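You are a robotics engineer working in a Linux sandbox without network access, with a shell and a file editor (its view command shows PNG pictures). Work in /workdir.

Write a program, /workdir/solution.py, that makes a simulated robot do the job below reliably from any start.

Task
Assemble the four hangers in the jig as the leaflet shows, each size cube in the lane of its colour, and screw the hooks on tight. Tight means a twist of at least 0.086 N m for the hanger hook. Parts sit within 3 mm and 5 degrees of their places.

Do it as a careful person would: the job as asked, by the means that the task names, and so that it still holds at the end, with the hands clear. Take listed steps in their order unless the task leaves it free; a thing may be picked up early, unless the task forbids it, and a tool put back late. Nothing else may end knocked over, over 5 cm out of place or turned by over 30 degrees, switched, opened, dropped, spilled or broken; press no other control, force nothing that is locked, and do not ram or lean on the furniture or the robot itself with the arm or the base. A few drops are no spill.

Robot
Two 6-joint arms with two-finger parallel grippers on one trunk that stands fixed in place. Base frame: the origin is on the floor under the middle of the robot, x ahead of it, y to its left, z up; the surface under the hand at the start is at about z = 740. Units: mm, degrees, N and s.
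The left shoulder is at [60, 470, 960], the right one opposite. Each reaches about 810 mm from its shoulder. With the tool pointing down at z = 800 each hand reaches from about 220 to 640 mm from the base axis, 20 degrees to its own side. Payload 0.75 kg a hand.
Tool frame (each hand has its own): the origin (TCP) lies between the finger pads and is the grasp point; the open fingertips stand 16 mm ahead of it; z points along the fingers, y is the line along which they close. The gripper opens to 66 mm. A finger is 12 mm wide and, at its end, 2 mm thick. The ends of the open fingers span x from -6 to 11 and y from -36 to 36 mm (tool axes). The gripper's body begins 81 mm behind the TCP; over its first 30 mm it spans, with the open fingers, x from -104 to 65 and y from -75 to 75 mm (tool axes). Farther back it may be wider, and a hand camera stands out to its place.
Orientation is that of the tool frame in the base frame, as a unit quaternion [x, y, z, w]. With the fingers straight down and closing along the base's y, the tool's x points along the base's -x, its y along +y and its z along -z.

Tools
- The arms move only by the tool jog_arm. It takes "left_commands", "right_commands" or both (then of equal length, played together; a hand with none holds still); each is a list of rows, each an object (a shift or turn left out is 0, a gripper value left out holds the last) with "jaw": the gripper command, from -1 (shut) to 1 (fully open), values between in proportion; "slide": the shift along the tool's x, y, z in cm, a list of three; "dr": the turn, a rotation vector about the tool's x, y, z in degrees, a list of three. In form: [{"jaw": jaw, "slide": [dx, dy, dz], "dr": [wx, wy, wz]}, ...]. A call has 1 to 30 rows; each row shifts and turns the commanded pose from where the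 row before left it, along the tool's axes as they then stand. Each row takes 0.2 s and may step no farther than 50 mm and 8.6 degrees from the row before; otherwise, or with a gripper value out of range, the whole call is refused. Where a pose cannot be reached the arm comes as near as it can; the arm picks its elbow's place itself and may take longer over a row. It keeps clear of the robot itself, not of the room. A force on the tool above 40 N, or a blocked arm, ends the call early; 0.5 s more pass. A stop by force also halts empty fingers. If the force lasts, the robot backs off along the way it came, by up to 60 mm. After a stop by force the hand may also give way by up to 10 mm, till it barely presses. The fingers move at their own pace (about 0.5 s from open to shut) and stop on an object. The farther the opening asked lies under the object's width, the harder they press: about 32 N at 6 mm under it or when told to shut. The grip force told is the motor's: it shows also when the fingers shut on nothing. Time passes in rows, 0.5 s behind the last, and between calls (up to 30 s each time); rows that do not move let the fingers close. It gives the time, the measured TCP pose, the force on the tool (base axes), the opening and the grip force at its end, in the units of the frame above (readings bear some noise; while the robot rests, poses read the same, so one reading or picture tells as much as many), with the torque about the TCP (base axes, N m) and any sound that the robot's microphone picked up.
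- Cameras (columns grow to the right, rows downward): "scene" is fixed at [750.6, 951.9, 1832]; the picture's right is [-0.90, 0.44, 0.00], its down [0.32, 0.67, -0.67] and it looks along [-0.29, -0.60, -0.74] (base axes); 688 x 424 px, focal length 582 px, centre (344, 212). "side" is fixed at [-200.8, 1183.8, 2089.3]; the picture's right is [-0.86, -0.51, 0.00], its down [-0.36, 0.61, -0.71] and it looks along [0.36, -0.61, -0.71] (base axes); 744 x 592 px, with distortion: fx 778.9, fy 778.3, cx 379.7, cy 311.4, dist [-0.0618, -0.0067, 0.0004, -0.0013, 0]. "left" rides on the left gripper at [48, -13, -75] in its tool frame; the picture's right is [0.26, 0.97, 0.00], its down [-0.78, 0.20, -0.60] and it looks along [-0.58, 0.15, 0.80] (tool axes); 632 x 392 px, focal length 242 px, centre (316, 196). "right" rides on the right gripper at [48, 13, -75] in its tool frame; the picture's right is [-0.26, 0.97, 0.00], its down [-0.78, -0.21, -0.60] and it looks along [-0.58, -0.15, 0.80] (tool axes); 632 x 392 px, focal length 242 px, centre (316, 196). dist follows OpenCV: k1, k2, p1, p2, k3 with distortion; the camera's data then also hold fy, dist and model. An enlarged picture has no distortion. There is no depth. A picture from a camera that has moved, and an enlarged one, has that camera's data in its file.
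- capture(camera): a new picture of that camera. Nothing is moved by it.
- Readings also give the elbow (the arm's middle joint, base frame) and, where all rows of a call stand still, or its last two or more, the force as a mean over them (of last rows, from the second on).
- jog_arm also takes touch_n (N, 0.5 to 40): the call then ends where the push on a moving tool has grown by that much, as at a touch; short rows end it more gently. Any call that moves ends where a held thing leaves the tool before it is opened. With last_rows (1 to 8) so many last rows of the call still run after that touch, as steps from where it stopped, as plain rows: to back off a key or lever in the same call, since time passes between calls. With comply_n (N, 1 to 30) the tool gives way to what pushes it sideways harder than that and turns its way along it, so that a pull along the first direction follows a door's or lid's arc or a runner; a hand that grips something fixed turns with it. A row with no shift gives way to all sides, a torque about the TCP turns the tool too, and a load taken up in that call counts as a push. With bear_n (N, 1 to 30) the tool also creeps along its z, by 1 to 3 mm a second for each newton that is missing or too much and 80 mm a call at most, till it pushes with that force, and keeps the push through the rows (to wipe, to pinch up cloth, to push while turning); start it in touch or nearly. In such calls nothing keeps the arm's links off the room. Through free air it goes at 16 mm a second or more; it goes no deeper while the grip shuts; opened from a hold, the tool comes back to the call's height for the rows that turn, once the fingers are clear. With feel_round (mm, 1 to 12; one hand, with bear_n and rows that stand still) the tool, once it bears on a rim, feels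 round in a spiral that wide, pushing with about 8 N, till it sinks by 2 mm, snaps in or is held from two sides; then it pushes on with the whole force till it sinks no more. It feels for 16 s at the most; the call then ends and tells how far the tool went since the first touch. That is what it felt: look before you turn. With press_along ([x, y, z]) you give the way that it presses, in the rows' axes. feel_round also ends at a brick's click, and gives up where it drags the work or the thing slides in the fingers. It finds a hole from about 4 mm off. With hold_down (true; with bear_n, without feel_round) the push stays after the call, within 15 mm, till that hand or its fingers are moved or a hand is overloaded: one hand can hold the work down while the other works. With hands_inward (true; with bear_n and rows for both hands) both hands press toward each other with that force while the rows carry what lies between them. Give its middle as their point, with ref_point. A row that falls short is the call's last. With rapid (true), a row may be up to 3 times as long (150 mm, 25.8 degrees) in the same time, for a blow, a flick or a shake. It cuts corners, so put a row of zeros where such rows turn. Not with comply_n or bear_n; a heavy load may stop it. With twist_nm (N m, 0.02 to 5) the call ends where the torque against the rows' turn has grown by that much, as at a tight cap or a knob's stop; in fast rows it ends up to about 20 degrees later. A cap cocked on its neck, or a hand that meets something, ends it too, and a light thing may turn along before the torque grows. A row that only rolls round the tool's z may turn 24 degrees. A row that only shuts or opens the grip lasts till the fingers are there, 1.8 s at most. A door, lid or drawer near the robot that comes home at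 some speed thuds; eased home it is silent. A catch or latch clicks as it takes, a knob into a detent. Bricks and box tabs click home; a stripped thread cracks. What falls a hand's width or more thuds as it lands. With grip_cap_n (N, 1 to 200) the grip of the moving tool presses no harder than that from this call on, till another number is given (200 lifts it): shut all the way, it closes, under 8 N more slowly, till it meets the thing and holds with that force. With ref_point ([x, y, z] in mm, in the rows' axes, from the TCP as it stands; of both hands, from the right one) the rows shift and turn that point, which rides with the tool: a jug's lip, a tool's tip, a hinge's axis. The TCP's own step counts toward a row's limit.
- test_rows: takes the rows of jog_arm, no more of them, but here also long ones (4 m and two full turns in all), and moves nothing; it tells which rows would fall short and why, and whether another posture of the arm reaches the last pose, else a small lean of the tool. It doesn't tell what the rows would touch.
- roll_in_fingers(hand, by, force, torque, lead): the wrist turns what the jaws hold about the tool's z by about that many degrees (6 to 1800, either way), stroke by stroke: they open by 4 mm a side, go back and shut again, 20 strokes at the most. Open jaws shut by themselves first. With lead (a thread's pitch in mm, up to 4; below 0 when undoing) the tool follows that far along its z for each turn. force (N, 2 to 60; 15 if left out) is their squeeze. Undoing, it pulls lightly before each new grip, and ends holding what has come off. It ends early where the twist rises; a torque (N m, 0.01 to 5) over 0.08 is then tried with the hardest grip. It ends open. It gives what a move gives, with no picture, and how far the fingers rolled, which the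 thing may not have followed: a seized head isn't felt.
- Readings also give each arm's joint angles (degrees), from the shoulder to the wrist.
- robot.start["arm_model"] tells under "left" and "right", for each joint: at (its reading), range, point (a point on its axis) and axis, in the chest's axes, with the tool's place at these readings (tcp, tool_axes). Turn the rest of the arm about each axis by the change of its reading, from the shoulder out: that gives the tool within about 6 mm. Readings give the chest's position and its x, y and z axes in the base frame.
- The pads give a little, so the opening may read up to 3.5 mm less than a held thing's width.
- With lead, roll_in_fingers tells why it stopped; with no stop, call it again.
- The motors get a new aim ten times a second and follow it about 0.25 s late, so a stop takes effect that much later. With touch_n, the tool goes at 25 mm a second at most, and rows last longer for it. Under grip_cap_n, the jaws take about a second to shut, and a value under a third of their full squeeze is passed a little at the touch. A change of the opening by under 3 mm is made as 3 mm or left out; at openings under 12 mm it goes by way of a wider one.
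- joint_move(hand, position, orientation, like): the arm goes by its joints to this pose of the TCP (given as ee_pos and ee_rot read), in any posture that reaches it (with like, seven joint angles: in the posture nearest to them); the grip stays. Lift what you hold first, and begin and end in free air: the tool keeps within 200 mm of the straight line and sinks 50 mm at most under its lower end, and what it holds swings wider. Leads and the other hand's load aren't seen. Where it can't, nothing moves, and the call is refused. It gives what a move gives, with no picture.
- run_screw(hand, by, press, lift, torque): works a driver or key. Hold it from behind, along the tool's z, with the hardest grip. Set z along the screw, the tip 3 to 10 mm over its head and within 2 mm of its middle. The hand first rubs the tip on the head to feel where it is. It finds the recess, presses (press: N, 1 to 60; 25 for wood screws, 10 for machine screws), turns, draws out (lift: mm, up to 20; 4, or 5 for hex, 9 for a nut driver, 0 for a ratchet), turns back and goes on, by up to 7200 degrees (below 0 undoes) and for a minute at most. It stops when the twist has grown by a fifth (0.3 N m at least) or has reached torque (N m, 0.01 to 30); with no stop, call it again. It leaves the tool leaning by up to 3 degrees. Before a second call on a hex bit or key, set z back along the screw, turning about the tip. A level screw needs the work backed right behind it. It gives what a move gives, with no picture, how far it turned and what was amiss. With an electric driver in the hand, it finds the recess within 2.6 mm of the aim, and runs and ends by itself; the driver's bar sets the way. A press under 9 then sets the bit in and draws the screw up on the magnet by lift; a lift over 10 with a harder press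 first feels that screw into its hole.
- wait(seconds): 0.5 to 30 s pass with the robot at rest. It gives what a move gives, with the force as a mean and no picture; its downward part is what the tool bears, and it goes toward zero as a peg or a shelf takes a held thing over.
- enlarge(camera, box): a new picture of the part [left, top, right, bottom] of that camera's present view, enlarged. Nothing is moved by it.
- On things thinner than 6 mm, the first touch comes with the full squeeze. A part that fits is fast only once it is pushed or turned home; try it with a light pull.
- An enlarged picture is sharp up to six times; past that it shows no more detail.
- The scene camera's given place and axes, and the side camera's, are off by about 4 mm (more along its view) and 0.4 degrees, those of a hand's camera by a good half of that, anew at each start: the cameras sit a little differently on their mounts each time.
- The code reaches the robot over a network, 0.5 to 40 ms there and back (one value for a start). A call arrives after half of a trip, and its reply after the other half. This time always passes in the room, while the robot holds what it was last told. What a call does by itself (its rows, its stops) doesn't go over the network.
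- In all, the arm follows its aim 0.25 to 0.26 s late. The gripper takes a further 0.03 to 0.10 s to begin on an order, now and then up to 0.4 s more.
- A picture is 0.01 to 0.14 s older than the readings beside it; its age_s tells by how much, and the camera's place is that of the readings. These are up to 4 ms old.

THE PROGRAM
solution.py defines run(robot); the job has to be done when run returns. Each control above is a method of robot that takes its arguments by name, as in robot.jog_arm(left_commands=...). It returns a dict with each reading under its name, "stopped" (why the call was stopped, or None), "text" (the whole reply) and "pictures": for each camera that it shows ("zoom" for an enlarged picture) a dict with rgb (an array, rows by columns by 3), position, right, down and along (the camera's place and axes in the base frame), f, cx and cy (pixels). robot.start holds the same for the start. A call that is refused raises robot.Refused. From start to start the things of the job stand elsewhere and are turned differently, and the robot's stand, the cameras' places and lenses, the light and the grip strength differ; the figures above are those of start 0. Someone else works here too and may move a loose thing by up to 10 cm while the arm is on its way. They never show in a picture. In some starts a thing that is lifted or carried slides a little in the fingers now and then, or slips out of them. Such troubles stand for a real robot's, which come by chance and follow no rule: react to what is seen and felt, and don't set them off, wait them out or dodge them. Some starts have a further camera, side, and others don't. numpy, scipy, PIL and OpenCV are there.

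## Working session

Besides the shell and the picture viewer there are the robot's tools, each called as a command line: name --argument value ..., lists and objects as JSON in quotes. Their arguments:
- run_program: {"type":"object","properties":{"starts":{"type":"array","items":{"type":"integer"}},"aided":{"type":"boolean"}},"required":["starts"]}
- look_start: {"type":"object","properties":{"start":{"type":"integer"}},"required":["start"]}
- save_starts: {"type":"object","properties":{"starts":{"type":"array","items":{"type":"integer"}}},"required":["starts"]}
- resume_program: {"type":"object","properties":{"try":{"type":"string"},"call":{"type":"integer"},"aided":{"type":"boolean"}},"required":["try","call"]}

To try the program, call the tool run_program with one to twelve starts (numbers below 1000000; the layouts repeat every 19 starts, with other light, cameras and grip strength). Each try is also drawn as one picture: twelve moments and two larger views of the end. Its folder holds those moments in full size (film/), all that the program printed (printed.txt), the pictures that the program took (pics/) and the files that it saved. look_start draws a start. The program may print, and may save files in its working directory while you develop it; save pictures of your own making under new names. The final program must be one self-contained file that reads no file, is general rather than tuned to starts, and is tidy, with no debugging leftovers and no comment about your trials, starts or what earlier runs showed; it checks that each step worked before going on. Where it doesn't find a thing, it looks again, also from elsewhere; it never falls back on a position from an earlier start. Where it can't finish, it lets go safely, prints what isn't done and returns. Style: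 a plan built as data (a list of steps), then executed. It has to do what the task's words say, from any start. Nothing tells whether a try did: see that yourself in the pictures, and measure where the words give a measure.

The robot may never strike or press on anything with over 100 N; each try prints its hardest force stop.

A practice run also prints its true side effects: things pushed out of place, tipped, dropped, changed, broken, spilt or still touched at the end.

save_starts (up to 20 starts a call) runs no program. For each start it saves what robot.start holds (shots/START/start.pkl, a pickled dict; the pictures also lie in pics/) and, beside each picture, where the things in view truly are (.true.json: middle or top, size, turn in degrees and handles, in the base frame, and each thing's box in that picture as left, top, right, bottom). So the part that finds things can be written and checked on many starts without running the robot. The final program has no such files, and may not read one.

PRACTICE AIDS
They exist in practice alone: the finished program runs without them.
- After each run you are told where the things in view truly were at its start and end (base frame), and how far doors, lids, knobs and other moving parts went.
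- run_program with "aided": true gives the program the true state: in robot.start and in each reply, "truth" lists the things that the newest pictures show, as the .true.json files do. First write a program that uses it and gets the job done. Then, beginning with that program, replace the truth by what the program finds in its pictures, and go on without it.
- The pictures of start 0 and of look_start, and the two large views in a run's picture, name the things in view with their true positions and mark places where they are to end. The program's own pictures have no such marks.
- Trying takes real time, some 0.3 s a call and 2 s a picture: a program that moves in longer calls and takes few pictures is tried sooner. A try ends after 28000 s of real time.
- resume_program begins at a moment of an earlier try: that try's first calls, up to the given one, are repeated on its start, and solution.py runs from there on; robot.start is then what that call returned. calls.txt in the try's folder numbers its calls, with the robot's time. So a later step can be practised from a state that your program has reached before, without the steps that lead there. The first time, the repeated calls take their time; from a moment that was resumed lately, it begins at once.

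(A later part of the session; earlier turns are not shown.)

```bash
cd /workdir; cat src/50* src/60*
```

```text
# ---------------------------------------------------------------- the workplace

def fixture(T, *pieces):
    return Thing('fixture', T, pieces=list(pieces))


class Cell:
    """What is known of the workplace, and moves that keep clear of it."""

    def __init__(self, robot):
        self.robot = robot
        self.left, self.right = self.arms = [Arm(robot, 'left'), Arm(robot, 'right')]
        self.things = [fixture(np.eye(4), box((0, 1200), (-900, 900), (0, TABLE_Z)),
                               box((-200, 182), (-610, 610), (0, 838)))]
        self.unknown = fixture(np.eye(4), box((0, 1200), (-900, 900), (0, 850)), box((660, 1200), (-420, 220), (0, 1000)))
        self.things.append(self.unknown)
        self.jig = self.bench = None

    def ground(self, places):
        """The places, set down on the table, the tray or the jig's floor."""
        heights = np.full(len(places), TABLE_Z if self.bench else TRAY_Z)
        for thing, top in ((self.bench, TRAY_Z), (self.jig, FLOOR_Z)):
            if thing:
                corners, local = thing.pieces[0].corners, apply(inv(thing.pose), places)
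                heights[((local > corners.min(0)) & (local < corners.max(0)))[:, :2].all(1)] = top
        return np.c_[places[:, :2], heights]

    def rested(self, part):
        """The part's pose, with its lowest point on the ground."""
        return raised(part.pose, self.ground(part.place[None])[0, 2] - apply(part.pose, part_points(part.kind))[:, 2].min())

    def other(self, arm):
        return self.right if arm is self.left else self.left

    def scenery(self, *but):
        return Obstacles([thing for thing in self.things if thing not in but])

    def obstacles(self, arm, *but):
        """Everything that the arm may hit, the other hand included."""
        other = self.other(arm)
        hand = fixture(other.tcp, box((-30, 30), (-60, 60), (-80, 16)), box((-106, 67), (-78, 78), (-240, -72)))
        return Obstacles([thing for thing in self.things if thing is not arm.load and thing not in but] + [hand])

    def route(self, arm, goal):
        """The lowest way to the goal that keeps clear of everything, as joint vectors."""
        room = self.obstacles(arm)
        ends = [arm.tcp, arm.tool(goal)]
        tight = [room.clearance(arm.points(T)) for T in ends]
        for rise in (0, 30, 60, 100, 150, 210):
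            top = min(T[2, 3] for T in ends) + rise
            via = [q if top <= T[2, 3] else arm.lifted(q, top - T[2, 3]) for q, T in zip((arm.q, goal), ends)]
            if any(q is None for q in via):
                continue
            path = []
            for a, b in zip([arm.q] + via, via + [goal]):
                if a is not b:
                    length, angle = gap(arm.tool(a), arm.tool(b))
                    path += [a + share * (b - a) for share in eased(max(length / 36, angle / (7 * RAD), abs(b - a).max() / (9 * RAD)))]
            checks = [arm.tool(q) for pair in zip([arm.q] + path, path) for q in (sum(pair) / 2, pair[1])]
            if all(room.clearance(arm.points(T)) > min([22] + [0.8 * c - 1 + 0.2 * gap(T, end)[0] for c, end in zip(tight, ends)])
                   for T in checks):
                return path
        raise Trouble(f'no clear way for the {arm.side} arm')

    def travel(self, arm, goal):
        path = self.route(arm, goal)
        arm.drift[:] = 0
        arm.follow(path, rest=2)

    def park(self, arm):
        side = np.sign(arm.shoulder[1])
        T = pose(hand_axes(0, 0), (arm.shoulder[0] + 260, arm.shoulder[1] - 30 * side, 1030))
        if gap(arm.tcp, T)[0] > 20:
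            self.travel(arm, arm.posture(T))

    def make_room(self, arm):
        self.park(self.other(arm))

    def free_views(self, arm, postures, margin=30):
        room = self.obstacles(arm)
        return [q for q in postures if arm.strain(q) < 0.7 and room.clearance(arm.points(arm.tool(q))) > margin]

    def find_jig(self, arm):
        """Looks round from above till the empty jig is seen."""
        for heading, reach in product((50, 35, 65), (470, 380)):
            R = hand_axes(-np.sign(arm.shoulder[1]) * heading * RAD, 10 * RAD)
            self.travel(arm, arm.joints(pose(R, (arm.shoulder + reach * unit(-R[:, 0] * (1, 1, 0))) * (1, 1, 0) + 990 * UP)))
            view = look(arm)
            found = measure_empty_jig(view)
            if found:
                return sighting(arm, view, *found), found[0]
        raise Trouble('the jig is not to be seen')

    def calibrate(self):
        """Finds the jig, and from pictures of it how the hands truly stand at given readings."""
        self.jig = self.jig or Thing('jig', np.eye(4))
        sightings = []
        for arm in self.arms:
            self.park(arm)
            arm.reset_aim()
        for arm in reversed(self.arms):
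            first, rough = self.find_jig(arm)
            own = [first]
            jig = adjust(own, rough)[0]
            options = self.free_views(arm, viewpoints(arm, apply(jig, (0, 25, 0)), (-40, -20, 0, 20, 40), (10, 22, 34, 46),
                                                      (-50, -25, 0, 25, 50), (240, 310)), 25)
            visited = [arm.q]
            while len(own) < 8 and len(visited) < 15:
                spread = np.array([min(np.linalg.norm(q - old) for old in visited) for q in options])
                near = np.array([np.linalg.norm(q - arm.q) for q in options])
                visited.append(options[int(np.argmax(spread - 0.35 * near))])
                self.travel(arm, visited[-1])
                view = look(arm)
                found = measure_empty_jig(view)
                if found:
                    own.append(sighting(arm, view, *found))
                    jig = adjust(own, jig)[0]
            self.park(arm)
            sightings += own
        self.jig.pose, misfits = adjust(sightings, jig)
        log('misfits', misfits.round(1))
        self.things.append(self.jig)


# ---------------------------------------------------------------- choosing grips

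TIP = np.array([2.5, 0.0, 16.0])        # the middle of the fingertips, in the tool frame
STEEPEST = 63 * RAD
LIFT, HEADROOM = 25.0, 12.0             # straight up out of a rack; above a stud before coming down


def grip(point, R, depth):
    """The tool pose with these axes at which the fingertips reach that far beyond the point."""
    return pose(R, point + depth * R[:, 2] - R @ TIP)


def backed(T, distance):
    """The hand drawn back, halfway between its own axis and straight up."""
    return shifted(T, distance * unit(UP - T[:3, 2]))


@dataclass
class Handling:
    """How a kind of part is taken and set down."""
    grips: list             # tool poses in the part's frame, each with a cost
    alike: list             # turns that leave the part as it was
    width: float            # between the pads
    opening: float          # of the jaws, on the way in and out
    hover: float            # from how far the hand comes in
    entry: float            # how far above its place the part meets the stud or slot
    lead: tuple             # the point of the part that meets it
    play: float             # how far off that may be


HANDLING = {
    'bar': Handling([(grip((0, 0, 74), hand_axes(h, t), 8), 0) for h in degrees(0, 170, 10) for t in degrees(0, 60, 7.5)],
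                    spins(2), 5, 24, 50, BLOCK_TOP, (0, 0, 0), 1.8),
    'yoke': Handling([(grip((0, -y, z), hand_axes(90 * RAD, t), 5), (y - 15) ** 2 / 2000)
                      for y, z in ((15, 47), (30, 43), (45, 36), (60, 30)) for t in degrees(-30, 60, 5)],
                     spins(2), 14, 32, 50, STUD_TOP - BAR_TOP - 34, (0, 0, 34), 0.9),
    'cube': Handling([(grip((0, 0, 0), hand_axes(0, t), 3), 0) for t in degrees(-175, 180, 5)]
                     + [(grip((0, 0, 0), rot_x(side * 90 * RAD) @ hand_axes(0, t), 3), 0)
                        for side in (-1, 1) for t in degrees(0, 80, 10)],
                     spins(4), 16, 27, 50, STUD_TOP - YOKE_TOP, (0, 0, -8), 0.9),
    'hook': Handling([(grip((0, 0, 9), hand_axes(h, t), 4), 0) for h in (0, math.pi) for t in degrees(-30, 55, 5)],
                     spins(1), 13, 28, 85, STUD_TOP - CUBE_TOP, (0, 0, 0), 0.8),
}


def reach_cost(arm, T, *near):
    """What it costs the arm to bring the tool to T, and from there to some poses nearby."""
    tilt = math.acos(np.clip(-T[2, 2], -1, 1))
    postures = []
    for X in (T, *near):
        q = arm.joints(X) if tilt < STEEPEST else None
        if q is None or postures and abs(q - postures[0]).max() > 45 * RAD:
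            return math.inf
        postures.append(q)
    return 1.5 * max(map(arm.strain, postures)) + 0.4 * (tilt / STEEPEST) ** 2


def squeeze_cost(room, T, opening, hover):
    """What it costs to bring the open hand in to T past the obstacles."""
    points = apply(T, hand_points(opening))
    fingers, body = points[:-len(HAND_BODY)], points[-len(HAND_BODY):]
    body_room = room.clearance(body, 20)
    if body_room < 6 or room.clearance(fingers, 2) < 1.5:
        return math.inf
    way = [room.clearance(fingers + 5 * UP, 7)] + [room.clearance(apply(backed(T, share * hover), hand_points(opening)), 7)
                                                   for share in (0.3, 0.6)]
    return math.inf if min(way) < 1.5 else 2 * (1 - body_room / 20) ** 2 + 3 * (1 - min(way) / 7) ** 2


def grip_costs(arm, how, poses, rise, room=None, wanted=None):
    """For each grip, its least cost with the part at one of the poses, and that pose."""
    costs, chosen = np.full(len(how.grips), math.inf), [None] * len(how.grips)
    for index, (G, extra) in enumerate(how.grips):
        if wanted is not None and not wanted[index]:
            continue
        options = sorted(((reach_cost(arm, P @ G, backed(P @ G, how.hover), raised(P @ G, rise)) + extra / 2, k)
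                          for k, P in enumerate(poses)))
        for cost, k in options:
            if cost < costs[index]:
                cost += squeeze_cost(room, poses[k] @ G, how.opening, how.hover) if room else 0
            if cost < costs[index]:
                costs[index], chosen[index] = cost, poses[k]
    return costs, chosen


@dataclass
class Leg:
    """One carry: an arm takes the part, lying at start, with a grip, and sets it down at goal."""
    arm: Arm
    start: np.ndarray
    grip: np.ndarray
    goal: np.ndarray
    last: bool
    cost: float             # of the whole way, later legs included


def first_leg(cell, part, goals, stops=()):
    """The first leg of the cheapest way to one of the goals, by way of the stops where the part may change hands."""
    how = HANDLING[part.kind]
    room = cell.scenery(part)

    def station(poses, rise):
        found = [grip_costs(arm, how, poses, rise, room) for arm in cell.arms]
        return np.concatenate([costs for costs, _ in found]), [T for _, chosen in found for T in chosen]

    stations = ([station([part.pose @ A for A in how.alike], LIFT), station(goals, how.entry + HEADROOM)]
                + [station([T @ A for A in how.alike], LIFT + HEADROOM) for T in stops])
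    costs = np.array([costs for costs, _ in stations])
    legs = (costs[:, None] + costs[None]).min(2) + 1.5
    to_go = np.where(np.arange(len(stations)) == 1, 0, math.inf)
    for _ in range(2):
        to_go[2:] = (legs + to_go).min(1)[2:]
    target = int(np.argmin(legs[0] + to_go))
    cost = (legs[0] + to_go)[target]
    if cost == math.inf:
        return None
    best = int(np.argmin(costs[0] + costs[target]))
    arm, index = divmod(best, len(how.grips))
    return Leg(cell.arms[arm], stations[0][1][best], how.grips[index][0], stations[target][1][best], target == 1, cost)


def fork_pose(top, heading, tilt, roll):
    """The hand astride the top of a hook's loop, which lies on the axis of the last joint."""
    R = hand_axes(heading, tilt, roll)
    return pose(R, top - 5 * R[:, 2])


def fork_stance(arm, top, room=None):
    """Cost, heading and tilt of the best stance from which the hand can roll a hook through half a turn."""
    best = (math.inf, 0, 0)
    for tilt, turn in product(degrees(0, 45, 5), degrees(-45, 45, 15)):
        heading = arm.bearing(top) + turn
        poses = [fork_pose(top, heading, tilt, roll) for roll in degrees(-90, 120, 30)]
        cost = max(reach_cost(arm, T, backed(T, 35)) for T in poses[::len(poses) - 1])
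        if room and cost < best[0]:
            free = min(room.clearance(arm.points(T, 66), 20) for T in poses)
            cost += math.inf if free < 5 else 2 * (1 - free / 20) ** 2
        best = min(best, (cost, heading, tilt))
    return best


def far_lane_cost(arm, jig):
    """What the hardest lane costs the arm that sets the yokes and the hooks, with the jig at this pose."""
    lane = max((jig @ pose(p=(x, 0, 0)) for x in LANES.values()), key=lambda T: np.linalg.norm(T[:3, 3] - arm.shoulder))
    return (grip_costs(arm, HANDLING['yoke'], [raised(lane, BAR_TOP) @ A for A in spins(2)], 60)[0].min()
            + grip_costs(arm, HANDLING['hook'], [raised(lane, CUBE_TOP) @ A for A in spins(24)], 25)[0].min()
            + fork_stance(arm, apply(lane, (0, 0, CUBE_TOP + LOOP_TOP)))[0])
```

```bash
cd /workdir; cat src/65*
```

```text
# ---------------------------------------------------------------- looking

PADS = TIP - 5 * UP         # where a part lies between the fingers, in the tool frame
ROUND = ('bar', 'hook')     # are held by a round stem
CLOSE_UPS = {'bar': ((0, 0, 70), 70), 'yoke': ((0, 0, 52), 55), 'cube': ((0, 0, 0), 40), 'hook': ((0, 0, 14), 48)}


def area(low, high, spacing):
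    return np.stack(np.meshgrid(*[np.arange(a, b, spacing) for a, b in zip(low, high)], [0]), -1).reshape(-1, 3)


def among(point, places):
    return np.linalg.norm(places - point, axis=1).min() < 15


def neighbours(part):
    """The poses of the parts that would stand next to this one in its rack."""
    step = np.array([0, 68, 0] if part.kind == 'hook' else [55, 0, 0])
    return [part.pose @ pose(p=side * step) for side in (-1, 1)]


def squared(kind, hold):
    """A frame between the pads, with its z along the part's stem if it has one; and the hold, set square to the pads."""
    axes = hold[:3, :3]
    if kind in ROUND:
        stem = unit(axes[:, 2] * (1, 0, 1))
        frame, turn = rot_y(math.atan2(stem[0], stem[2])), swing(axes[:, 2], stem)
    else:
        face = axes[:, np.argmax(abs(axes[1]))]
        frame, turn = np.eye(3), swing(face, face * (0, 1, 0))
    return pose(frame, PADS), pose(turn, PADS - turn @ PADS) @ hold


class Eyes:
    """Finds and measures things with the cameras on the hands."""

    def __init__(self, cell):
        self.cell = cell

    def screens(self, arm, *but):
        """What may hide a thing from the arm's camera."""
        held = [Thing(arm.load.kind, arm.tcp @ arm.hold)] if arm.load and arm.load not in but else []
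        return held + [thing for thing in self.cell.things if thing not in (arm.load, self.cell.unknown, *but)]

    def pictures(self, arm, kind, T):
        point, span = CLOSE_UPS[kind]
        return [look(arm, apply(T, point), span)] + ([] if kind == 'cube' else [look(arm)])

    def scout(self, arm, low, high, count):
        """Pictures of a patch of the table, each from the spot that shows the most of what has been seen the least."""
        cell = self.cell
        cell.make_room(arm)
        arm.jaws(66)
        places = cell.ground(area(low, high, 30)) + 12 * UP
        targets = cell.ground(area(low + 40, high, 90))
        options = cell.free_views(arm, [q for target in targets for q in viewpoints(
            arm, target, (0,), (0, 18, 36), (-40, 0, 40), (290,))])
        if not options:
            return
        fingers, room = Obstacles([fixture(np.eye(4), *finger_pieces(66))]), Obstacles(self.screens(arm))
        frame = View(arm.whole_view, arm.lens)
        shown = []
        for T in map(arm.tool, options):
            local = apply(inv(T), places)
            shown.append((frame.shows(frame.project(local), 15) & ~fingers.hide(frame.eye, local)
                          & ~room.hide(apply(T, frame.eye), places)) * ramp(np.linalg.norm(local - frame.eye, axis=1), 520, 330))
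        shown, need = np.array(shown), np.ones(len(places))
        for _ in range(count):
            ways = np.array([np.linalg.norm(q - arm.q) for q in options])
            best = int(np.argmax(shown @ need / (4 + ways)))
            need *= 1 - 0.85 * shown[best]
            shown[best] = 0
            cell.travel(arm, options[best])
            yield look(arm)

    def vacant(self, points):
        """Which of the points are clear of all that is known."""
        return self.cell.scenery(self.cell.unknown).distances(points) > 3

    def spot(self, arm, views, kind, colour, places):
        """The parts of that kind that the views show and that are not known yet."""
        if kind == 'cube':
            yield from self.spot_cubes(arm, views[-1], colour, places)
            return
        (line, _), _, _, height = SKELETONS[kind]
        guesses = [T for thing in self.cell.things if thing.kind == kind for T in neighbours(thing)]
        guesses += islice(scan(views, kind, places[self.vacant(places + height * UP)]), 8)
        while guesses:
            T = guesses.pop(0)
            if among(T[:3, 3], places) and self.vacant(apply(T, line[abs(line[:, 1]) < 85])).all():
                fit = track([Sight(view, T, self.screens(arm)) for view in views], SHAPES[kind],
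                            (3, 4, 1, 0.3, 0.3, 8 if kind == 'hook' else 2.5))
                if fit.share > 0.5:
                    log('   spot', kind, T[:3, 3], round(fit.share, 2), fit.sought)
                if fit.share > 0.57 and fit.agreeing > 30:
                    part = Thing(kind, nudged(T, fit.nudge))
                    guesses[:0] = neighbours(part)
                    yield part

    def spot_cubes(self, arm, view, colour, places):
        tried = []
        for middle, size in blobs(view, colour, TRAY_Z + 8):
            for _ in range(2):
                middle = view.hit(view.project(middle), self.cell.ground(middle[None])[0, 2] + 8)
            if (150 < size < 900 and all(np.linalg.norm(middle - other) > 10 for other in tried) and len(tried) < 4
                    and among(middle, places) and self.vacant(middle[None] + 9 * UP)[0]):
                tried.append(middle)
                T = measure_cube(look(arm, middle, 45), colour, middle, self.screens(arm))
                log('   spot cube', colour, middle, size, T is not None and T[:3, 2])
                if T is not None:
                    yield Thing('cube', T, colour)

    def search(self, arm, wanted, low, high, count):
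        """Looks over a patch of the table for parts, given by kind and colour. Those found leave the list and are given."""
        low, high = np.array(low, float), np.array(high, float)
        places, views, found = self.cell.ground(area(low, high, 3)), [], []
        for view in self.scout(arm, low, high, count) if wanted else ():
            views.append(view)
            for kind, colour in dict.fromkeys(wanted):
                for part in islice(self.spot(arm, views[-4:], kind, colour, places), wanted.count((kind, colour))):
                    wanted.remove((kind, colour))
                    found.append(part)
                    self.cell.things.append(part)
            if not wanted:
                break
        return found

    def survey(self):
        """Finds the parts: the bars and cubes with the left arm, the yokes and hooks with the right one."""
        cell, side = self.cell, self.cell.jig.place[1]
        cell.things = [thing for thing in cell.things if thing.kind in ('fixture', 'jig')]
        bars = self.search(cell.left, [('bar', '')] * 4, (300, side + 130), (690, side + 470), 6)
        if len(bars) < 4:
            raise Trouble('not all bars are to be seen')
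        middle = np.mean([bar.place for bar in bars], axis=0) * (1, 1, 0)
        cell.bench = Thing('bench', flat_pose(middle, np.median([wrap(yaw_of(bar.pose), math.pi) for bar in bars])))
        cell.things.append(cell.bench)
        wanted = [('cube', colour) for colour in COLOURS]
        self.search(cell.left, wanted, (210, side + 130), (740, 560), 8)
        others = [('yoke', '')] * 4
        yokes = self.search(cell.right, others, *apply(cell.bench.pose, [(-110, -735, 0), (110, -480, 0)])[:, :2], 8)
        if len(yokes) == 4:
            way = middle - np.mean([yoke.place for yoke in yokes], axis=0)
            cell.bench.pose = flat_pose(middle, math.atan2(-way[0], way[1]))
        others += [('hook', '')] * 4
        self.search(cell.right, others, *apply(cell.bench.pose, [(-210, -745, 0), (-110, -470, 0)])[:, :2], 8)
        if cell.unknown in cell.things:
            cell.things.remove(cell.unknown)
        log('bench', middle, yaw_of(cell.bench.pose) / RAD, 'missing', wanted + others)

    def lose(self, arm, part):
        """Forgets a part that is not where it was, and looks for it round there."""
        self.cell.things.remove(part)
        if not self.search(arm, [(part.kind, part.colour)], part.place[:2] - 130, part.place[:2] + 130, 4):
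            log('   NOT FOUND', part.kind)

    def measure(self, arm, part, spread):
        """Corrects the pose of a standing part. Tells whether it is there."""
        sights = [Sight(view, part.pose, self.screens(arm, part)) for view in self.pictures(arm, part.kind, part.pose)]
        level = flat_pose(part.place, 0)
        fit = track([Sight(sight.view, level, sight.screens) for sight in sights],
                    [piece.moved(inv(level) @ part.pose) for piece in part.pieces], spread)
        log('   measure', part.kind, fit.nudge[:3], fit.nudge[3:] / RAD, round(fit.share, 2), fit.sought)
        there = fit.share > 0.5 and fit.agreeing > 15
        if there:
            part.pose = nudged(level, fit.nudge) @ inv(level) @ part.pose
        return there

    def check_hold(self, arm):
        """Measures how the part lies in the fingers. Tells whether it is still there."""
        part = arm.load
        if arm.opening < HANDLING[part.kind].width - 3.5:
            return False
        frame, hold = squared(part.kind, arm.hold)
        sights = [Sight(view, arm.tcp @ frame, self.screens(arm, part)) for view in self.pictures(arm, part.kind, arm.tcp @ hold)]
        spin = 4 if part.kind in ROUND else 0.5
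        pieces = [piece.moved(inv(frame) @ hold) for piece in part.pieces]
        still, slid = (track(sights, pieces, (slide, 0.7, slide, 0.5, turn, spin)) for slide, turn in ((0.6, 0.7), (4, 8)))
        fit = slid if slid.share > still.share + 0.06 else still
        log('   hold', part.kind, fit.nudge[:3], fit.nudge[3:] / RAD, round(still.share, 2), round(slid.share, 2), fit.sought, arm.opening, 'SLID' * (fit is slid))
        if fit.share > 0.42:
            arm.hold = nudged(frame, fit.nudge) @ inv(frame) @ hold
        return True

    def measure_lane(self, arm):
        """How the jig is displaced from where it is thought to be, as the arm sees it from here."""
        jig = self.cell.jig
        screens = self.screens(arm, jig) + [Thing('jig', jig.pose, pieces=jig.pieces[1:])]
        view = look(arm)
        fit = track([kind(view, jig.pose, screens) for kind in (Sight, LabelSight)], PATCHES, (1.5, 1.5, 0.7, 0.2, 0.2, 0.4))
        log('   lane', fit.nudge[:3], fit.nudge[3:] / RAD, round(fit.share, 2), fit.sought)
        return apply(nudged(jig.pose, fit.nudge) @ inv(jig.pose), arm.tcp[:3, 3] * (1, 1, 0) + FLOOR_Z * UP) - arm.tcp[:3, 3] * (1, 1, 0) - FLOOR_Z * UP

    def measure_stud(self, arm, bar):
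        """How the stud's tip is displaced from where it is thought to be, seen past the held part from both sides."""
        tip, above = raised(bar.pose, STUD_TOP), arm.tcp
        ahead = unit((tip[:3, 3] - (above @ arm.lens)[:3, 3]) * (1, 1, 0))
        carried = Obstacles([fixture(np.eye(4), *finger_pieces(arm.opening + 1.5)), Thing(arm.load.kind, arm.hold)])
        marks = apply(tip, np.r_[ring(5, 1, 8), ring(5, -8, 8)])
        room, sights = self.cell.obstacles(arm), []
        offsets = sorted(product(range(4, 50, 7), range(-12, 50, 9), (2, 16, 32)), key=lambda d: math.dist(d, (24, 6, 0)))
        for side in (-1, 1):
            for aside, forward, rise in offsets:
                T = shifted(above, side * aside * np.cross(UP, ahead) + forward * ahead + rise * UP)
                if (not carried.hide(arm.lens[:3, 3], apply(inv(T), marks)).any() and arm.joints(T) is not None
                        and room.clearance(arm.points(T)) > 6):
                    arm.glide(T, step=14, rest=2)
                    sights.append(Sight(look(arm, tip[:3, 3] - 6 * UP, 30), tip, self.screens(arm, bar)))
                    break
        stud = [rod((0, 0, -24), (0, 0, -10), 2.5), bar.pieces[-1].moved(pose(p=-STUD_TOP * UP))]
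        fit = track(sights, stud, (2, 2, 0.8, 1, 1, 0.01)) if sights else None
        log('   stud', fit.nudge[:3], fit.nudge[3:] / RAD, round(fit.share, 2), fit.sought, len(sights))
        if not fit or fit.share < 0.35:
            raise Trouble('the stud is not to be seen')
        return tip[:3, :3] @ fit.nudge[:3]

    def measure_jig(self, arm):
        """Finds the jig anew, after it has moved."""
        cell, jig = self.cell, self.cell.jig
        sights = []
        for view in self.scout(arm, jig.place[:2] - 130, jig.place[:2] + 130, 4):
            found = measure_empty_jig(view)
            if found:
                T = flat_pose((*found[0][:2, 3], FLOOR_Z), yaw_of(found[0]))
                sights += [kind(view, T, [Thing('jig', T, pieces=jig.pieces[1:])]) for kind in (Sight, LabelSight)]
                fit = track(sights, PATCHES, (4, 4, 0.1, 0.01, 0.01, 1.5))
                jig.pose = nudged(T, fit.nudge)
                log('   jig', jig.place, yaw_of(jig.pose) / RAD, round(fit.share, 2))
                return
        raise Trouble('the jig is not to be seen')
```

```bash
cd /workdir; cat src/70* src/80*; cat dev/full.py dev/debug.py dev/aid.py
```

```text
# ---------------------------------------------------------------- handling

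FORK, TIGHT = 5.0, 0.27         # the jaws' opening on a hook's wire; the twist to which hooks are done up


class Hands:
    """Takes, sets down and screws on parts."""

    def __init__(self, cell, eyes):
        self.cell, self.eyes = cell, eyes

    def come_to(self, arm, T, opening, hover):
        self.cell.make_room(arm)
        arm.jaws(opening)
        self.cell.travel(arm, arm.posture(backed(T, hover)))

    def close_in(self, arm, T):
        arm.glide(backed(T, 12), learn=0.5)
        arm.settle(T, 0.7, TIP)

    def withdraw(self, arm, distance):
        arm.glide(backed(arm.tcp, distance), rest=1)

    def take(self, leg, part):
        """Takes the part and lifts it, if it still is where the leg expects it."""
        arm, how = leg.arm, HANDLING[part.kind]
        part.pose = leg.start
        self.come_to(arm, part.pose @ leg.grip, how.opening, how.hover)
        for doubt in (3, 1.2):
            if not self.eyes.measure(arm, part, (doubt, doubt, 0.7, 0.2, 0.2, doubt * (0.5 if part.kind in ('bar', 'yoke') else 1.5))):
                self.withdraw(arm, 30)
                self.eyes.lose(arm, part)
                raise Trouble(f'the {part.kind} has been moved')
            T = part.pose @ leg.grip
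            if doubt > 2:
                arm.glide(backed(T, 14), learn=0.5, rest=1)
        arm.settle(T, 1.0, TIP)
        arm.jaws(0)
        if abs(arm.opening - how.width + 1) > 2.2:
            found = arm.opening
            arm.jaws(how.opening)
            self.withdraw(arm, how.hover)
            raise Trouble(f'the jaws shut to {found:.0f} mm, not on the {part.kind}')
        arm.load, arm.hold = part, inv(T) @ part.pose
        arm.hold[:3, 3] += (arm.tcp[:3, :3].T @ (T[:3, 3] - arm.tcp[:3, 3])) * (1, 0, 1)
        arm.glide(raised(arm.tcp, LIFT), rest=1)
        self.check(arm)

    def check(self, arm):
        """Makes sure of the held part. Tells how far it has slid and turned in the fingers since the last look."""
        part, before = arm.load, arm.hold
        if not self.eyes.check_hold(arm):
            part.pose, arm.load = arm.tcp @ arm.hold, None
            self.withdraw(arm, 30)
            self.eyes.lose(arm, part)
            raise Trouble(f'the {part.kind} has slipped out of the fingers')
        lead = pose(p=HANDLING[part.kind].lead)
        return gap(before @ lead, arm.hold @ lead)

    def miss(self, arm, goal):
        """Where the held part's leading point is, from where it is at the goal."""
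        lead = HANDLING[arm.load.kind].lead
        return apply(arm.tcp @ arm.hold, lead) - apply(goal, lead)

    def lower(self, arm, goal, height):
        """Aims the held part that far above the goal; tells how far above it the part has got."""
        arm.glide(raised(goal, height) @ inv(arm.hold), step=6)
        return self.miss(arm, goal)[2]

    def touch(self, arm, goal, spot, depth):
        """Brings the held part down at a spot, to that depth below its entry at most. Tells where it has got to."""
        how, trial = HANDLING[arm.load.kind], shifted(goal, spot)
        arm.settle(raised(trial, how.entry + 3.5) @ inv(arm.hold), how.play, apply(arm.hold, how.lead))
        self.lower(arm, trial, how.entry - depth)
        reached = self.miss(arm, goal) - how.entry * UP
        log('   peck', spot[:2], reached, arm.force)
        return reached

    def thread(self, arm, goal):
        """Feels the held part onto a stud or into a slot, by light touches at the likeliest spots. Gives the goal as felt.

        A hook drops by little, so the height of the stud's tip is felt first, with a touch beside its middle."""
        how = HANDLING[arm.load.kind]
        ahead = unit((goal[:3, 3] - (arm.tcp @ arm.lens)[:3, 3]) * (1, 1, 0))
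        spots = area((-4, -4), (4.1, 4.1), 0.25)
        prior = (1 + (spots @ ahead / 1.3) ** 2 + (spots @ np.cross(UP, ahead) / 0.9) ** 2) ** -2

        def fitting(offsets):
            return np.exp(-(np.linalg.norm(offsets[..., :2], axis=-1) / how.play) ** 4)

        touches, rim, chances = [], -1.2, fitting(spots[:, None] - spots)
        if arm.load.kind == 'hook':
            touches.append(self.touch(arm, goal, 2.8 * self.cell.jig.pose[:3, 1], 3))
            rim = touches[0][2]
        while len(touches) < 16:
            if touches:
                arm.glide(raised(arm.tcp, rim + 4.5 - touches[-1][2]))
            odds = prior * np.prod([0.1 + fitting(spots - old) if old[2] < rim - 1.9 else 1 - 0.8 * fitting(spots - old)
                                    for old in touches], axis=0)
            touches.append(self.touch(arm, goal, spots[np.argmax(chances @ odds)], 4.7 - rim))
            if touches[-1][2] < rim - 1.9:
                return shifted(goal, touches[-1] * (1, 1, 0) + (arm.load.kind == 'hook') * rim * UP)
            rim = max(rim, touches[-1][2])
        raise Trouble(f'the {arm.load.kind} does not go on')

    def put(self, arm, goal, seat):
        """Sets the held part down at the goal: on the seat, which is the jig or a bar's stud, or on a bare top."""
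        part, how = arm.load, HANDLING[arm.load.kind]
        entry = how.entry if seat else LIFT
        self.cell.travel(arm, arm.posture(raised(goal, entry + HEADROOM) @ inv(arm.hold)))
        self.check(arm)
        if seat:
            goal = shifted(goal, self.eyes.measure_lane(arm) if seat.kind == 'jig' else self.eyes.measure_stud(arm, seat))
            arm.glide(raised(goal, entry + 7) @ inv(arm.hold), learn=0.5, rest=1)
            self.check(arm)
            goal = self.thread(arm, goal)
            self.check(arm)
        else:
            arm.settle(raised(goal, 5) @ inv(arm.hold))
        rest = THREAD if part.kind == 'hook' else 0
        for height in np.arange(entry - 16, rest + 2, -12):
            self.lower(arm, goal, height)
        for push in (2, 5, 9):
            height = self.lower(arm, goal, rest - push) - rest
            log('   down', round(height, 1), self.miss(arm, goal), arm.force)
            if height < 1.5:
                break
        if height > 2.5:
            raise Trouble(f'the {part.kind} stops {height:.0f} mm short of its place')
        arm.glide(arm.tcp)
        arm.jaws(how.opening)
        arm.load, part.pose = None, raised(goal, rest)
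        self.withdraw(arm, how.hover)

    def swing_jig(self, arm, pivot, angle):
        """Slides the jig round a pivot, holding it by the end that is nearer to the arm."""
        jig = self.cell.jig
        end = np.sign(apply(inv(jig.pose), arm.shoulder)[1])
        goal = turned_about(jig.pose, pivot, angle)
        grips = [grip((x, 119 * end, 16), hand_axes(h, t), 4) for x in (-70, 0, 70) for h in (0, math.pi) for t in degrees(0, 40, 10)]
        room = self.cell.scenery(jig)
        G = min(grips, key=lambda G: abs(G[0, 3]) / 100 + sum(reach_cost(arm, T @ G, backed(T @ G, 50))
                                                              + squeeze_cost(room, T @ G, 46, 50) for T in (jig.pose, goal)))
        self.come_to(arm, jig.pose @ G, 46, 50)
        self.close_in(arm, jig.pose @ G)
        arm.jaws(0)
        log('   jig grip', arm.opening)
        start = arm.tcp
        arm.follow([arm.posture(turned_about(start, pivot, share * angle)) for share in eased(12)], rest=2)
        log('   jig drag', arm.force, arm.moment, gap(arm.tcp, turned_about(start, pivot, angle)))
        arm.glide(arm.tcp)
        arm.jaws(46)
        moved = arm.tcp @ inv(start) @ jig.pose
        jig.pose = flat_pose((*moved[:2, 3], FLOOR_Z), yaw_of(moved))
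        self.withdraw(arm, 50)

    def roll(self, arm, angle, **options):
        """Rolls the last joint alone. Tells whether it got there unhindered."""
        count = math.ceil(abs(angle) / (20 * RAD))
        return arm.spin([angle / count] * count, **options)

    def screw(self, arm, hook):
        """Spins the hook down, half a turn at a stroke, with the fingers as a fork on its loop, and pulls it tight."""
        top = apply(hook.pose, (0, 0, LOOP_TOP - 1))
        cost, heading, tilt = fork_stance(arm, top, self.cell.scenery(hook))
        if cost == math.inf:
            raise Trouble('there is no room to turn the hook')
        wire = hand_axes(heading, tilt).T @ hook.pose[:3, 0]
        roll = wrap(math.atan2(wire[1], wire[0]), math.pi)
        log('   fork', round(cost, 2), round(heading / RAD), round(tilt / RAD), round(roll / RAD))
        self.come_to(arm, fork_pose(top, heading, tilt, roll), 40, 35)
        log('   hook there', self.eyes.measure(arm, hook, (1, 1, 0.7, 1.5, 1.5, 4)))
        turned, twist = 0.0, 0.0
        for stroke in range(17):
            if stroke % 4 == 0:
                sunk = min(turned / (2 * math.pi) * PITCH + 0.6, THREAD)
                arm.settle(fork_pose(apply(hook.pose, (0, 0, LOOP_TOP - sunk)), heading, tilt, roll), 1.0, TIP)
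            arm.jaws(FORK)
            start = arm.q[5]
            free = self.roll(arm, math.pi / 2 - roll, twist_nm=0.12)
            twist = arm.twist
            if not free or stroke > 12:
                log('   stroke', stroke, free, round(arm.q[5] / RAD), round(twist, 2), arm.opening, arm.force)
            if not free or twist > 0.12:
                twist = self.tighten(arm)
            roll += (arm.q[5] - start) * arm.sense
            turned += (arm.q[5] - start) * arm.sense
            arm.jaws(66)
            if twist > TIGHT:
                break
            if roll > math.pi / 2 - 0.1:
                self.roll(arm, -math.pi)
                roll -= math.pi
        across = arm.tcp[:3, 1]
        hook.pose = flat_pose(hook.place - THREAD * UP, math.atan2(-across[0], across[1]))
        self.withdraw(arm, 35)
        log('   turns', turned / 2 / math.pi, 'twist', twist)
        if twist <= TIGHT:
            raise Trouble('the hook does not get tight')

    def tighten(self, arm):
        """Turns on in small steps for as long as the twist keeps rising. Gives the twist that was reached."""
        for step in range(7):
            arm.spin([7 * RAD, 0, 0])
            log('     tighten', round(arm.q[5] / RAD), round(arm.twist, 2), arm.opening)
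            if arm.twist > TIGHT or step > 2 and arm.twist < 0.1:
                break
        return arm.twist


# ---------------------------------------------------------------- the job

class Job:
    """The steps that the plan is made of."""

    HEIGHTS = {'bar': 0, 'yoke': BAR_TOP, 'cube': YOKE_TOP + 8, 'hook': CUBE_TOP}

    def __init__(self, robot):
        self.cell = Cell(robot)
        self.eyes = Eyes(self.cell)
        self.hands = Hands(self.cell, self.eyes)
        self.hangers = {colour: {} for colour in COLOURS}       # the parts that are in place, by kind

    def lane(self, colour):
        return self.cell.jig.pose @ pose(p=(LANES[colour], 0, 0))

    def far_first(self, arm):
        return sorted(COLOURS, key=lambda colour: -np.linalg.norm(self.lane(colour)[:3, 3] - arm.shoulder))

    def loose(self, kind, colour):
        fitted = [part for hanger in self.hangers.values() for part in hanger.values()]
        return [thing for thing in self.cell.things
                if thing.kind == kind and thing not in fitted and (kind != 'cube' or thing.colour == colour)]

    def bring_jig_in_reach(self):
        arm, jig = self.cell.right, self.cell.jig
        pivot = apply(jig.pose, (0, -77 * np.sign(apply(inv(jig.pose), arm.shoulder)[1]), 0))
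        costs = {angle: far_lane_cost(arm, turned_about(jig.pose, pivot, angle)) + abs(angle) / (12 * RAD) + 0.8 * (angle != 0)
                 for angle in np.array([0, -8, 8, -12, 12, -16, 16, -19, 19]) * RAD}
        angle = min(costs, key=costs.get)
        log('jig costs', np.array(list(costs.values())))
        if angle:
            self.hands.swing_jig(arm, pivot, angle)
            self.eyes.measure_jig(arm)

    def stops(self, part, colour):
        """Places where the part can be set down on its way, to be taken anew."""
        cell = self.cell
        if part.kind == 'bar':
            return [self.lane(other) for other in COLOURS if other != colour and not self.hangers[other]]
        if part.kind != 'cube':
            return []
        room = cell.scenery(part)
        spots = [apply(cell.bench.pose, (x, y, (TRAY_Z if x > -212 else TABLE_Z) + 8))
                 for x in (-238, -185, -145, -50, 30) for y in range(-420, 100, 40)]
        spots = [p for p in spots if room.clearance(p + np.r_[ring(8, -3), ring(17, -3)]) > 4.5]
        shared = sorted(spots, key=lambda p: max(np.linalg.norm(p - arm.shoulder) for arm in cell.arms) + 0.5 * abs(p[0] - 380))
        handy = sorted(spots, key=lambda p: np.linalg.norm(p[:2] - cell.left.shoulder[:2] - (380, -230)))
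        turns = [rot_z(a) for a in degrees(0, 75, 15)]
        if part.pose[2, 2] < 0.5:
            turns += [rot_z(a) @ rot_x(90 * RAD) for a in degrees(0, 330, 30)]
        return [pose(R, p) for p in shared[:5:2] + handy[:1] for R in turns]

    def fit(self, kind, colour):
        """Brings a part of that kind to its place on the hanger in the lane of that colour."""
        hanger = self.hangers[colour]
        for _ in range(4):
            seat = hanger.get('bar', self.cell.jig)
            place = raised(seat.pose if hanger else self.lane(colour), self.HEIGHTS[kind])
            place = flat_pose(place[:3, 3], yaw_of(self.cell.jig.pose))
            goals = [place @ A for A in (spins(24) if kind == 'hook' else HANDLING[kind].alike)]
            part, leg = self.choose(self.loose(kind, colour), colour, goals)
            log(f'{kind} {colour}: {leg.arm.side} from {leg.start[:3, 3]} to {leg.goal[:3, 3]} tilt',
                round(math.acos(-(leg.start @ leg.grip)[2, 2]) / RAD), round(math.acos(-(leg.goal @ leg.grip)[2, 2]) / RAD), 'cost', round(leg.cost, 2))
            self.hands.take(leg, part)
            self.hands.put(leg.arm, leg.goal, seat if leg.last or kind == 'bar' else None)
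            if not self.eyes.measure(leg.arm, part, (1.5, 1.5, 1.5, 1.5, 1.5, 2)):
                raise Trouble('not there')
            if leg.last:
                part.pose = flat_pose(part.place * (1, 1, 0) + FLOOR_Z * UP if kind == 'bar' else raised(leg.goal, THREAD * (kind == 'hook'))[:3, 3],
                                      yaw_of(part.pose if kind == 'hook' else leg.goal))
                hanger[kind] = part
                return
        raise Trouble(f'the {kind} does not get to its place')

    def choose(self, parts, colour, goals):
        """The part that is easiest to bring to a goal, and its first leg."""
        if not parts:
            raise Trouble('no such part is to be seen')
        for part in parts:
            part.pose = self.cell.rested(part)
        options = [(part, first_leg(self.cell, part, goals)) for part in parts]
        if not any(leg and leg.cost < 4 for _, leg in options):
            options = [(part, first_leg(self.cell, part, goals, self.stops(part, colour))) for part in parts]
        options = [option for option in options if option[1]]
        if not options:
            raise Trouble('no grip takes the part to its place')
        return min(options, key=lambda option: option[1].cost)

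    def tighten(self, colour):
        self.hands.screw(self.cell.right, self.hangers[colour]['hook'])
def steps(job):
    C=job.cell
    yield 'calibrate',C.calibrate
    yield 'survey',job.eyes.survey
    yield 'jig',job.bring_jig_in_reach
    for kind,arm in(('bar',C.left),('yoke',C.right),('cube',C.left),('hook',C.right)):
        for colour in job.far_first(arm):
            yield f'{kind}_{colour}',lambda:job.fit(kind,colour)
            if kind=='hook': yield f'screw_{colour}',lambda:job.tighten(colour)
def run(robot):
    if RESUME:
        (job,done),robot=restore(RESUME,robot);ROBOT[0]=robot
    else: robot=ROBOT[0]=Counting(robot);job=Job(robot);done=[]
    for name,act in steps(job):
        if name in done: continue
        for attempt in range(3):
            try: act();break
            except Trouble as e:
                log('TROUBLE',name,e)
                if 'moved' not in str(e) and 'slipped' not in str(e) or attempt==2: scene(robot,job.cell.jig.place,3);return
        done.append(name);checkpoint(name,(job,done),robot)
        if name==STOP: return
    for A in job.cell.arms: job.cell.park(A)

# ---- dev only
import pickle,sys,types,os,time
def _register():
    m=types.ModuleType('<run_path>');m.__dict__.update(globals());sys.modules['<run_path>']=m
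class Counting:
    def __init__(s,robot,n=0): s._r=robot;s.n=n;s.start=robot.start;s.Refused=robot.Refused;s.t=0;s.last=None
    def __getattr__(s,k):
        f=getattr(s._r,k)
        def g(**kw):
            s.n+=1;r=f(**kw);s.t=r.get('t',s.t);s.last=r;return r
        return g
class _P(pickle.Pickler):
    def persistent_id(s,o): return 'robot' if isinstance(o,Counting) else None
def checkpoint(name,obj,robot):
    _register()
    with open(f'ck_{name}.pkl','wb') as f: _P(f).dump((obj,robot.n,robot.start))
    print(f'[{name} call {robot.n} t {robot.t:.0f} cpu {time.process_time():.0f}]',flush=True)
def restore(path,robot):
    _register();R=Counting(robot)
    class U(pickle.Unpickler):
        def persistent_load(s,p): return R
    obj,R.n,R.start=U(open(path,'rb')).load();return obj,R
np.set_printoptions(precision=2,suppress=True,linewidth=200)

ROBOT=[None];NFIT=[0]
def log(*a): print(f'{ROBOT[0].t:5.0f} {ROBOT[0].n:4d} f{NFIT[0]}',*a,flush=True)
def scene(robot,P,k=6,cam='scene'):
    c=robot.start['pictures'].get(cam)
    if c is None: return
    X=np.array(P)-c['position'];u=c['cx']+c['f']*(X@c['right'])/(X@c['along']);w=c['cy']+c['f']*(X@c['down'])/(X@c['along'])
    H,W=c['rgb'].shape[:2]
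    try: robot.enlarge(camera=cam,box=[u-W/2/k,w-H/2/k,u+W/2/k,w+H/2/k])
    except Exception as e: print(e)
_track=track
def track(sights,pieces,spread,tries=48):
    f=_track(sights,pieces,spread,tries);NFIT[0]+=1
    def png(v):
        if not hasattr(v,'file'): v.file=f'v{NFIT[0]}_{id(v)%100000}.png';cv2.imwrite('fit_'+v.file,v.rgb.astype(np.uint8),[cv2.IMWRITE_PNG_COMPRESSION,1])
        return v.file
    P=lambda ps:[(p.corners,p.radius,p.paint) for p in ps]
    rec=dict(n=NFIT[0],who=sys._getframe(1).f_code.co_name,pieces=P(pieces),spread=spread,nudge=f.nudge,share=f.share,call=ROBOT[0].n,
        sights=[dict(file=png(s.view),f=s.view.f,c=s.view.centre+.5,cam=s.view.pose,fingers=(s.view.fingers.pose,P(s.view.fingers.pieces)),pose=s.pose.copy(),label=type(s)!=Sight,
                     screens=[(t.kind,t.pose.copy(),None if t.pieces is SHAPES.get(t.kind) else P(t.pieces)) for t in s.screens]) for s in sights])
    with open('fits.pkl','ab') as o: pickle.dump(rec,o)
    return f
_play=Arm.play
def _logged(s,rows,**o):
    t=ROBOT[0].t
    try: _play(s,rows,**o)
    finally:
        with open('moves.txt','a') as f: print(f'{ROBOT[0].n:4d} {s.side[0]} {sys._getframe(2).f_code.co_name[:7]:7s} n{len(rows):2d} dt{ROBOT[0].t-t:4.1f} q',(s.q/RAD).round(1),'miss',((s.q-s.wish)/RAD).round(2),'mm',(s.tcp[:3,3]-s.tool(s.wish)[:3,3]).round(1),'F',s.force,file=f)
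Arm.play=_logged
_lookd=look
def look(arm,target=None,span=None):
    v=_lookd(arm,target,span)
    if sys._getframe(1).f_code.co_name=='scout':
        with open('scouts.pkl','ab') as o: pickle.dump(dict(call=ROBOT[0].n,rgb=v.rgb.astype(np.uint8),f=v.f,c=v.centre+.5,pose=v.pose,tcp=arm.tcp,opening=arm.opening),o)
    return v
```

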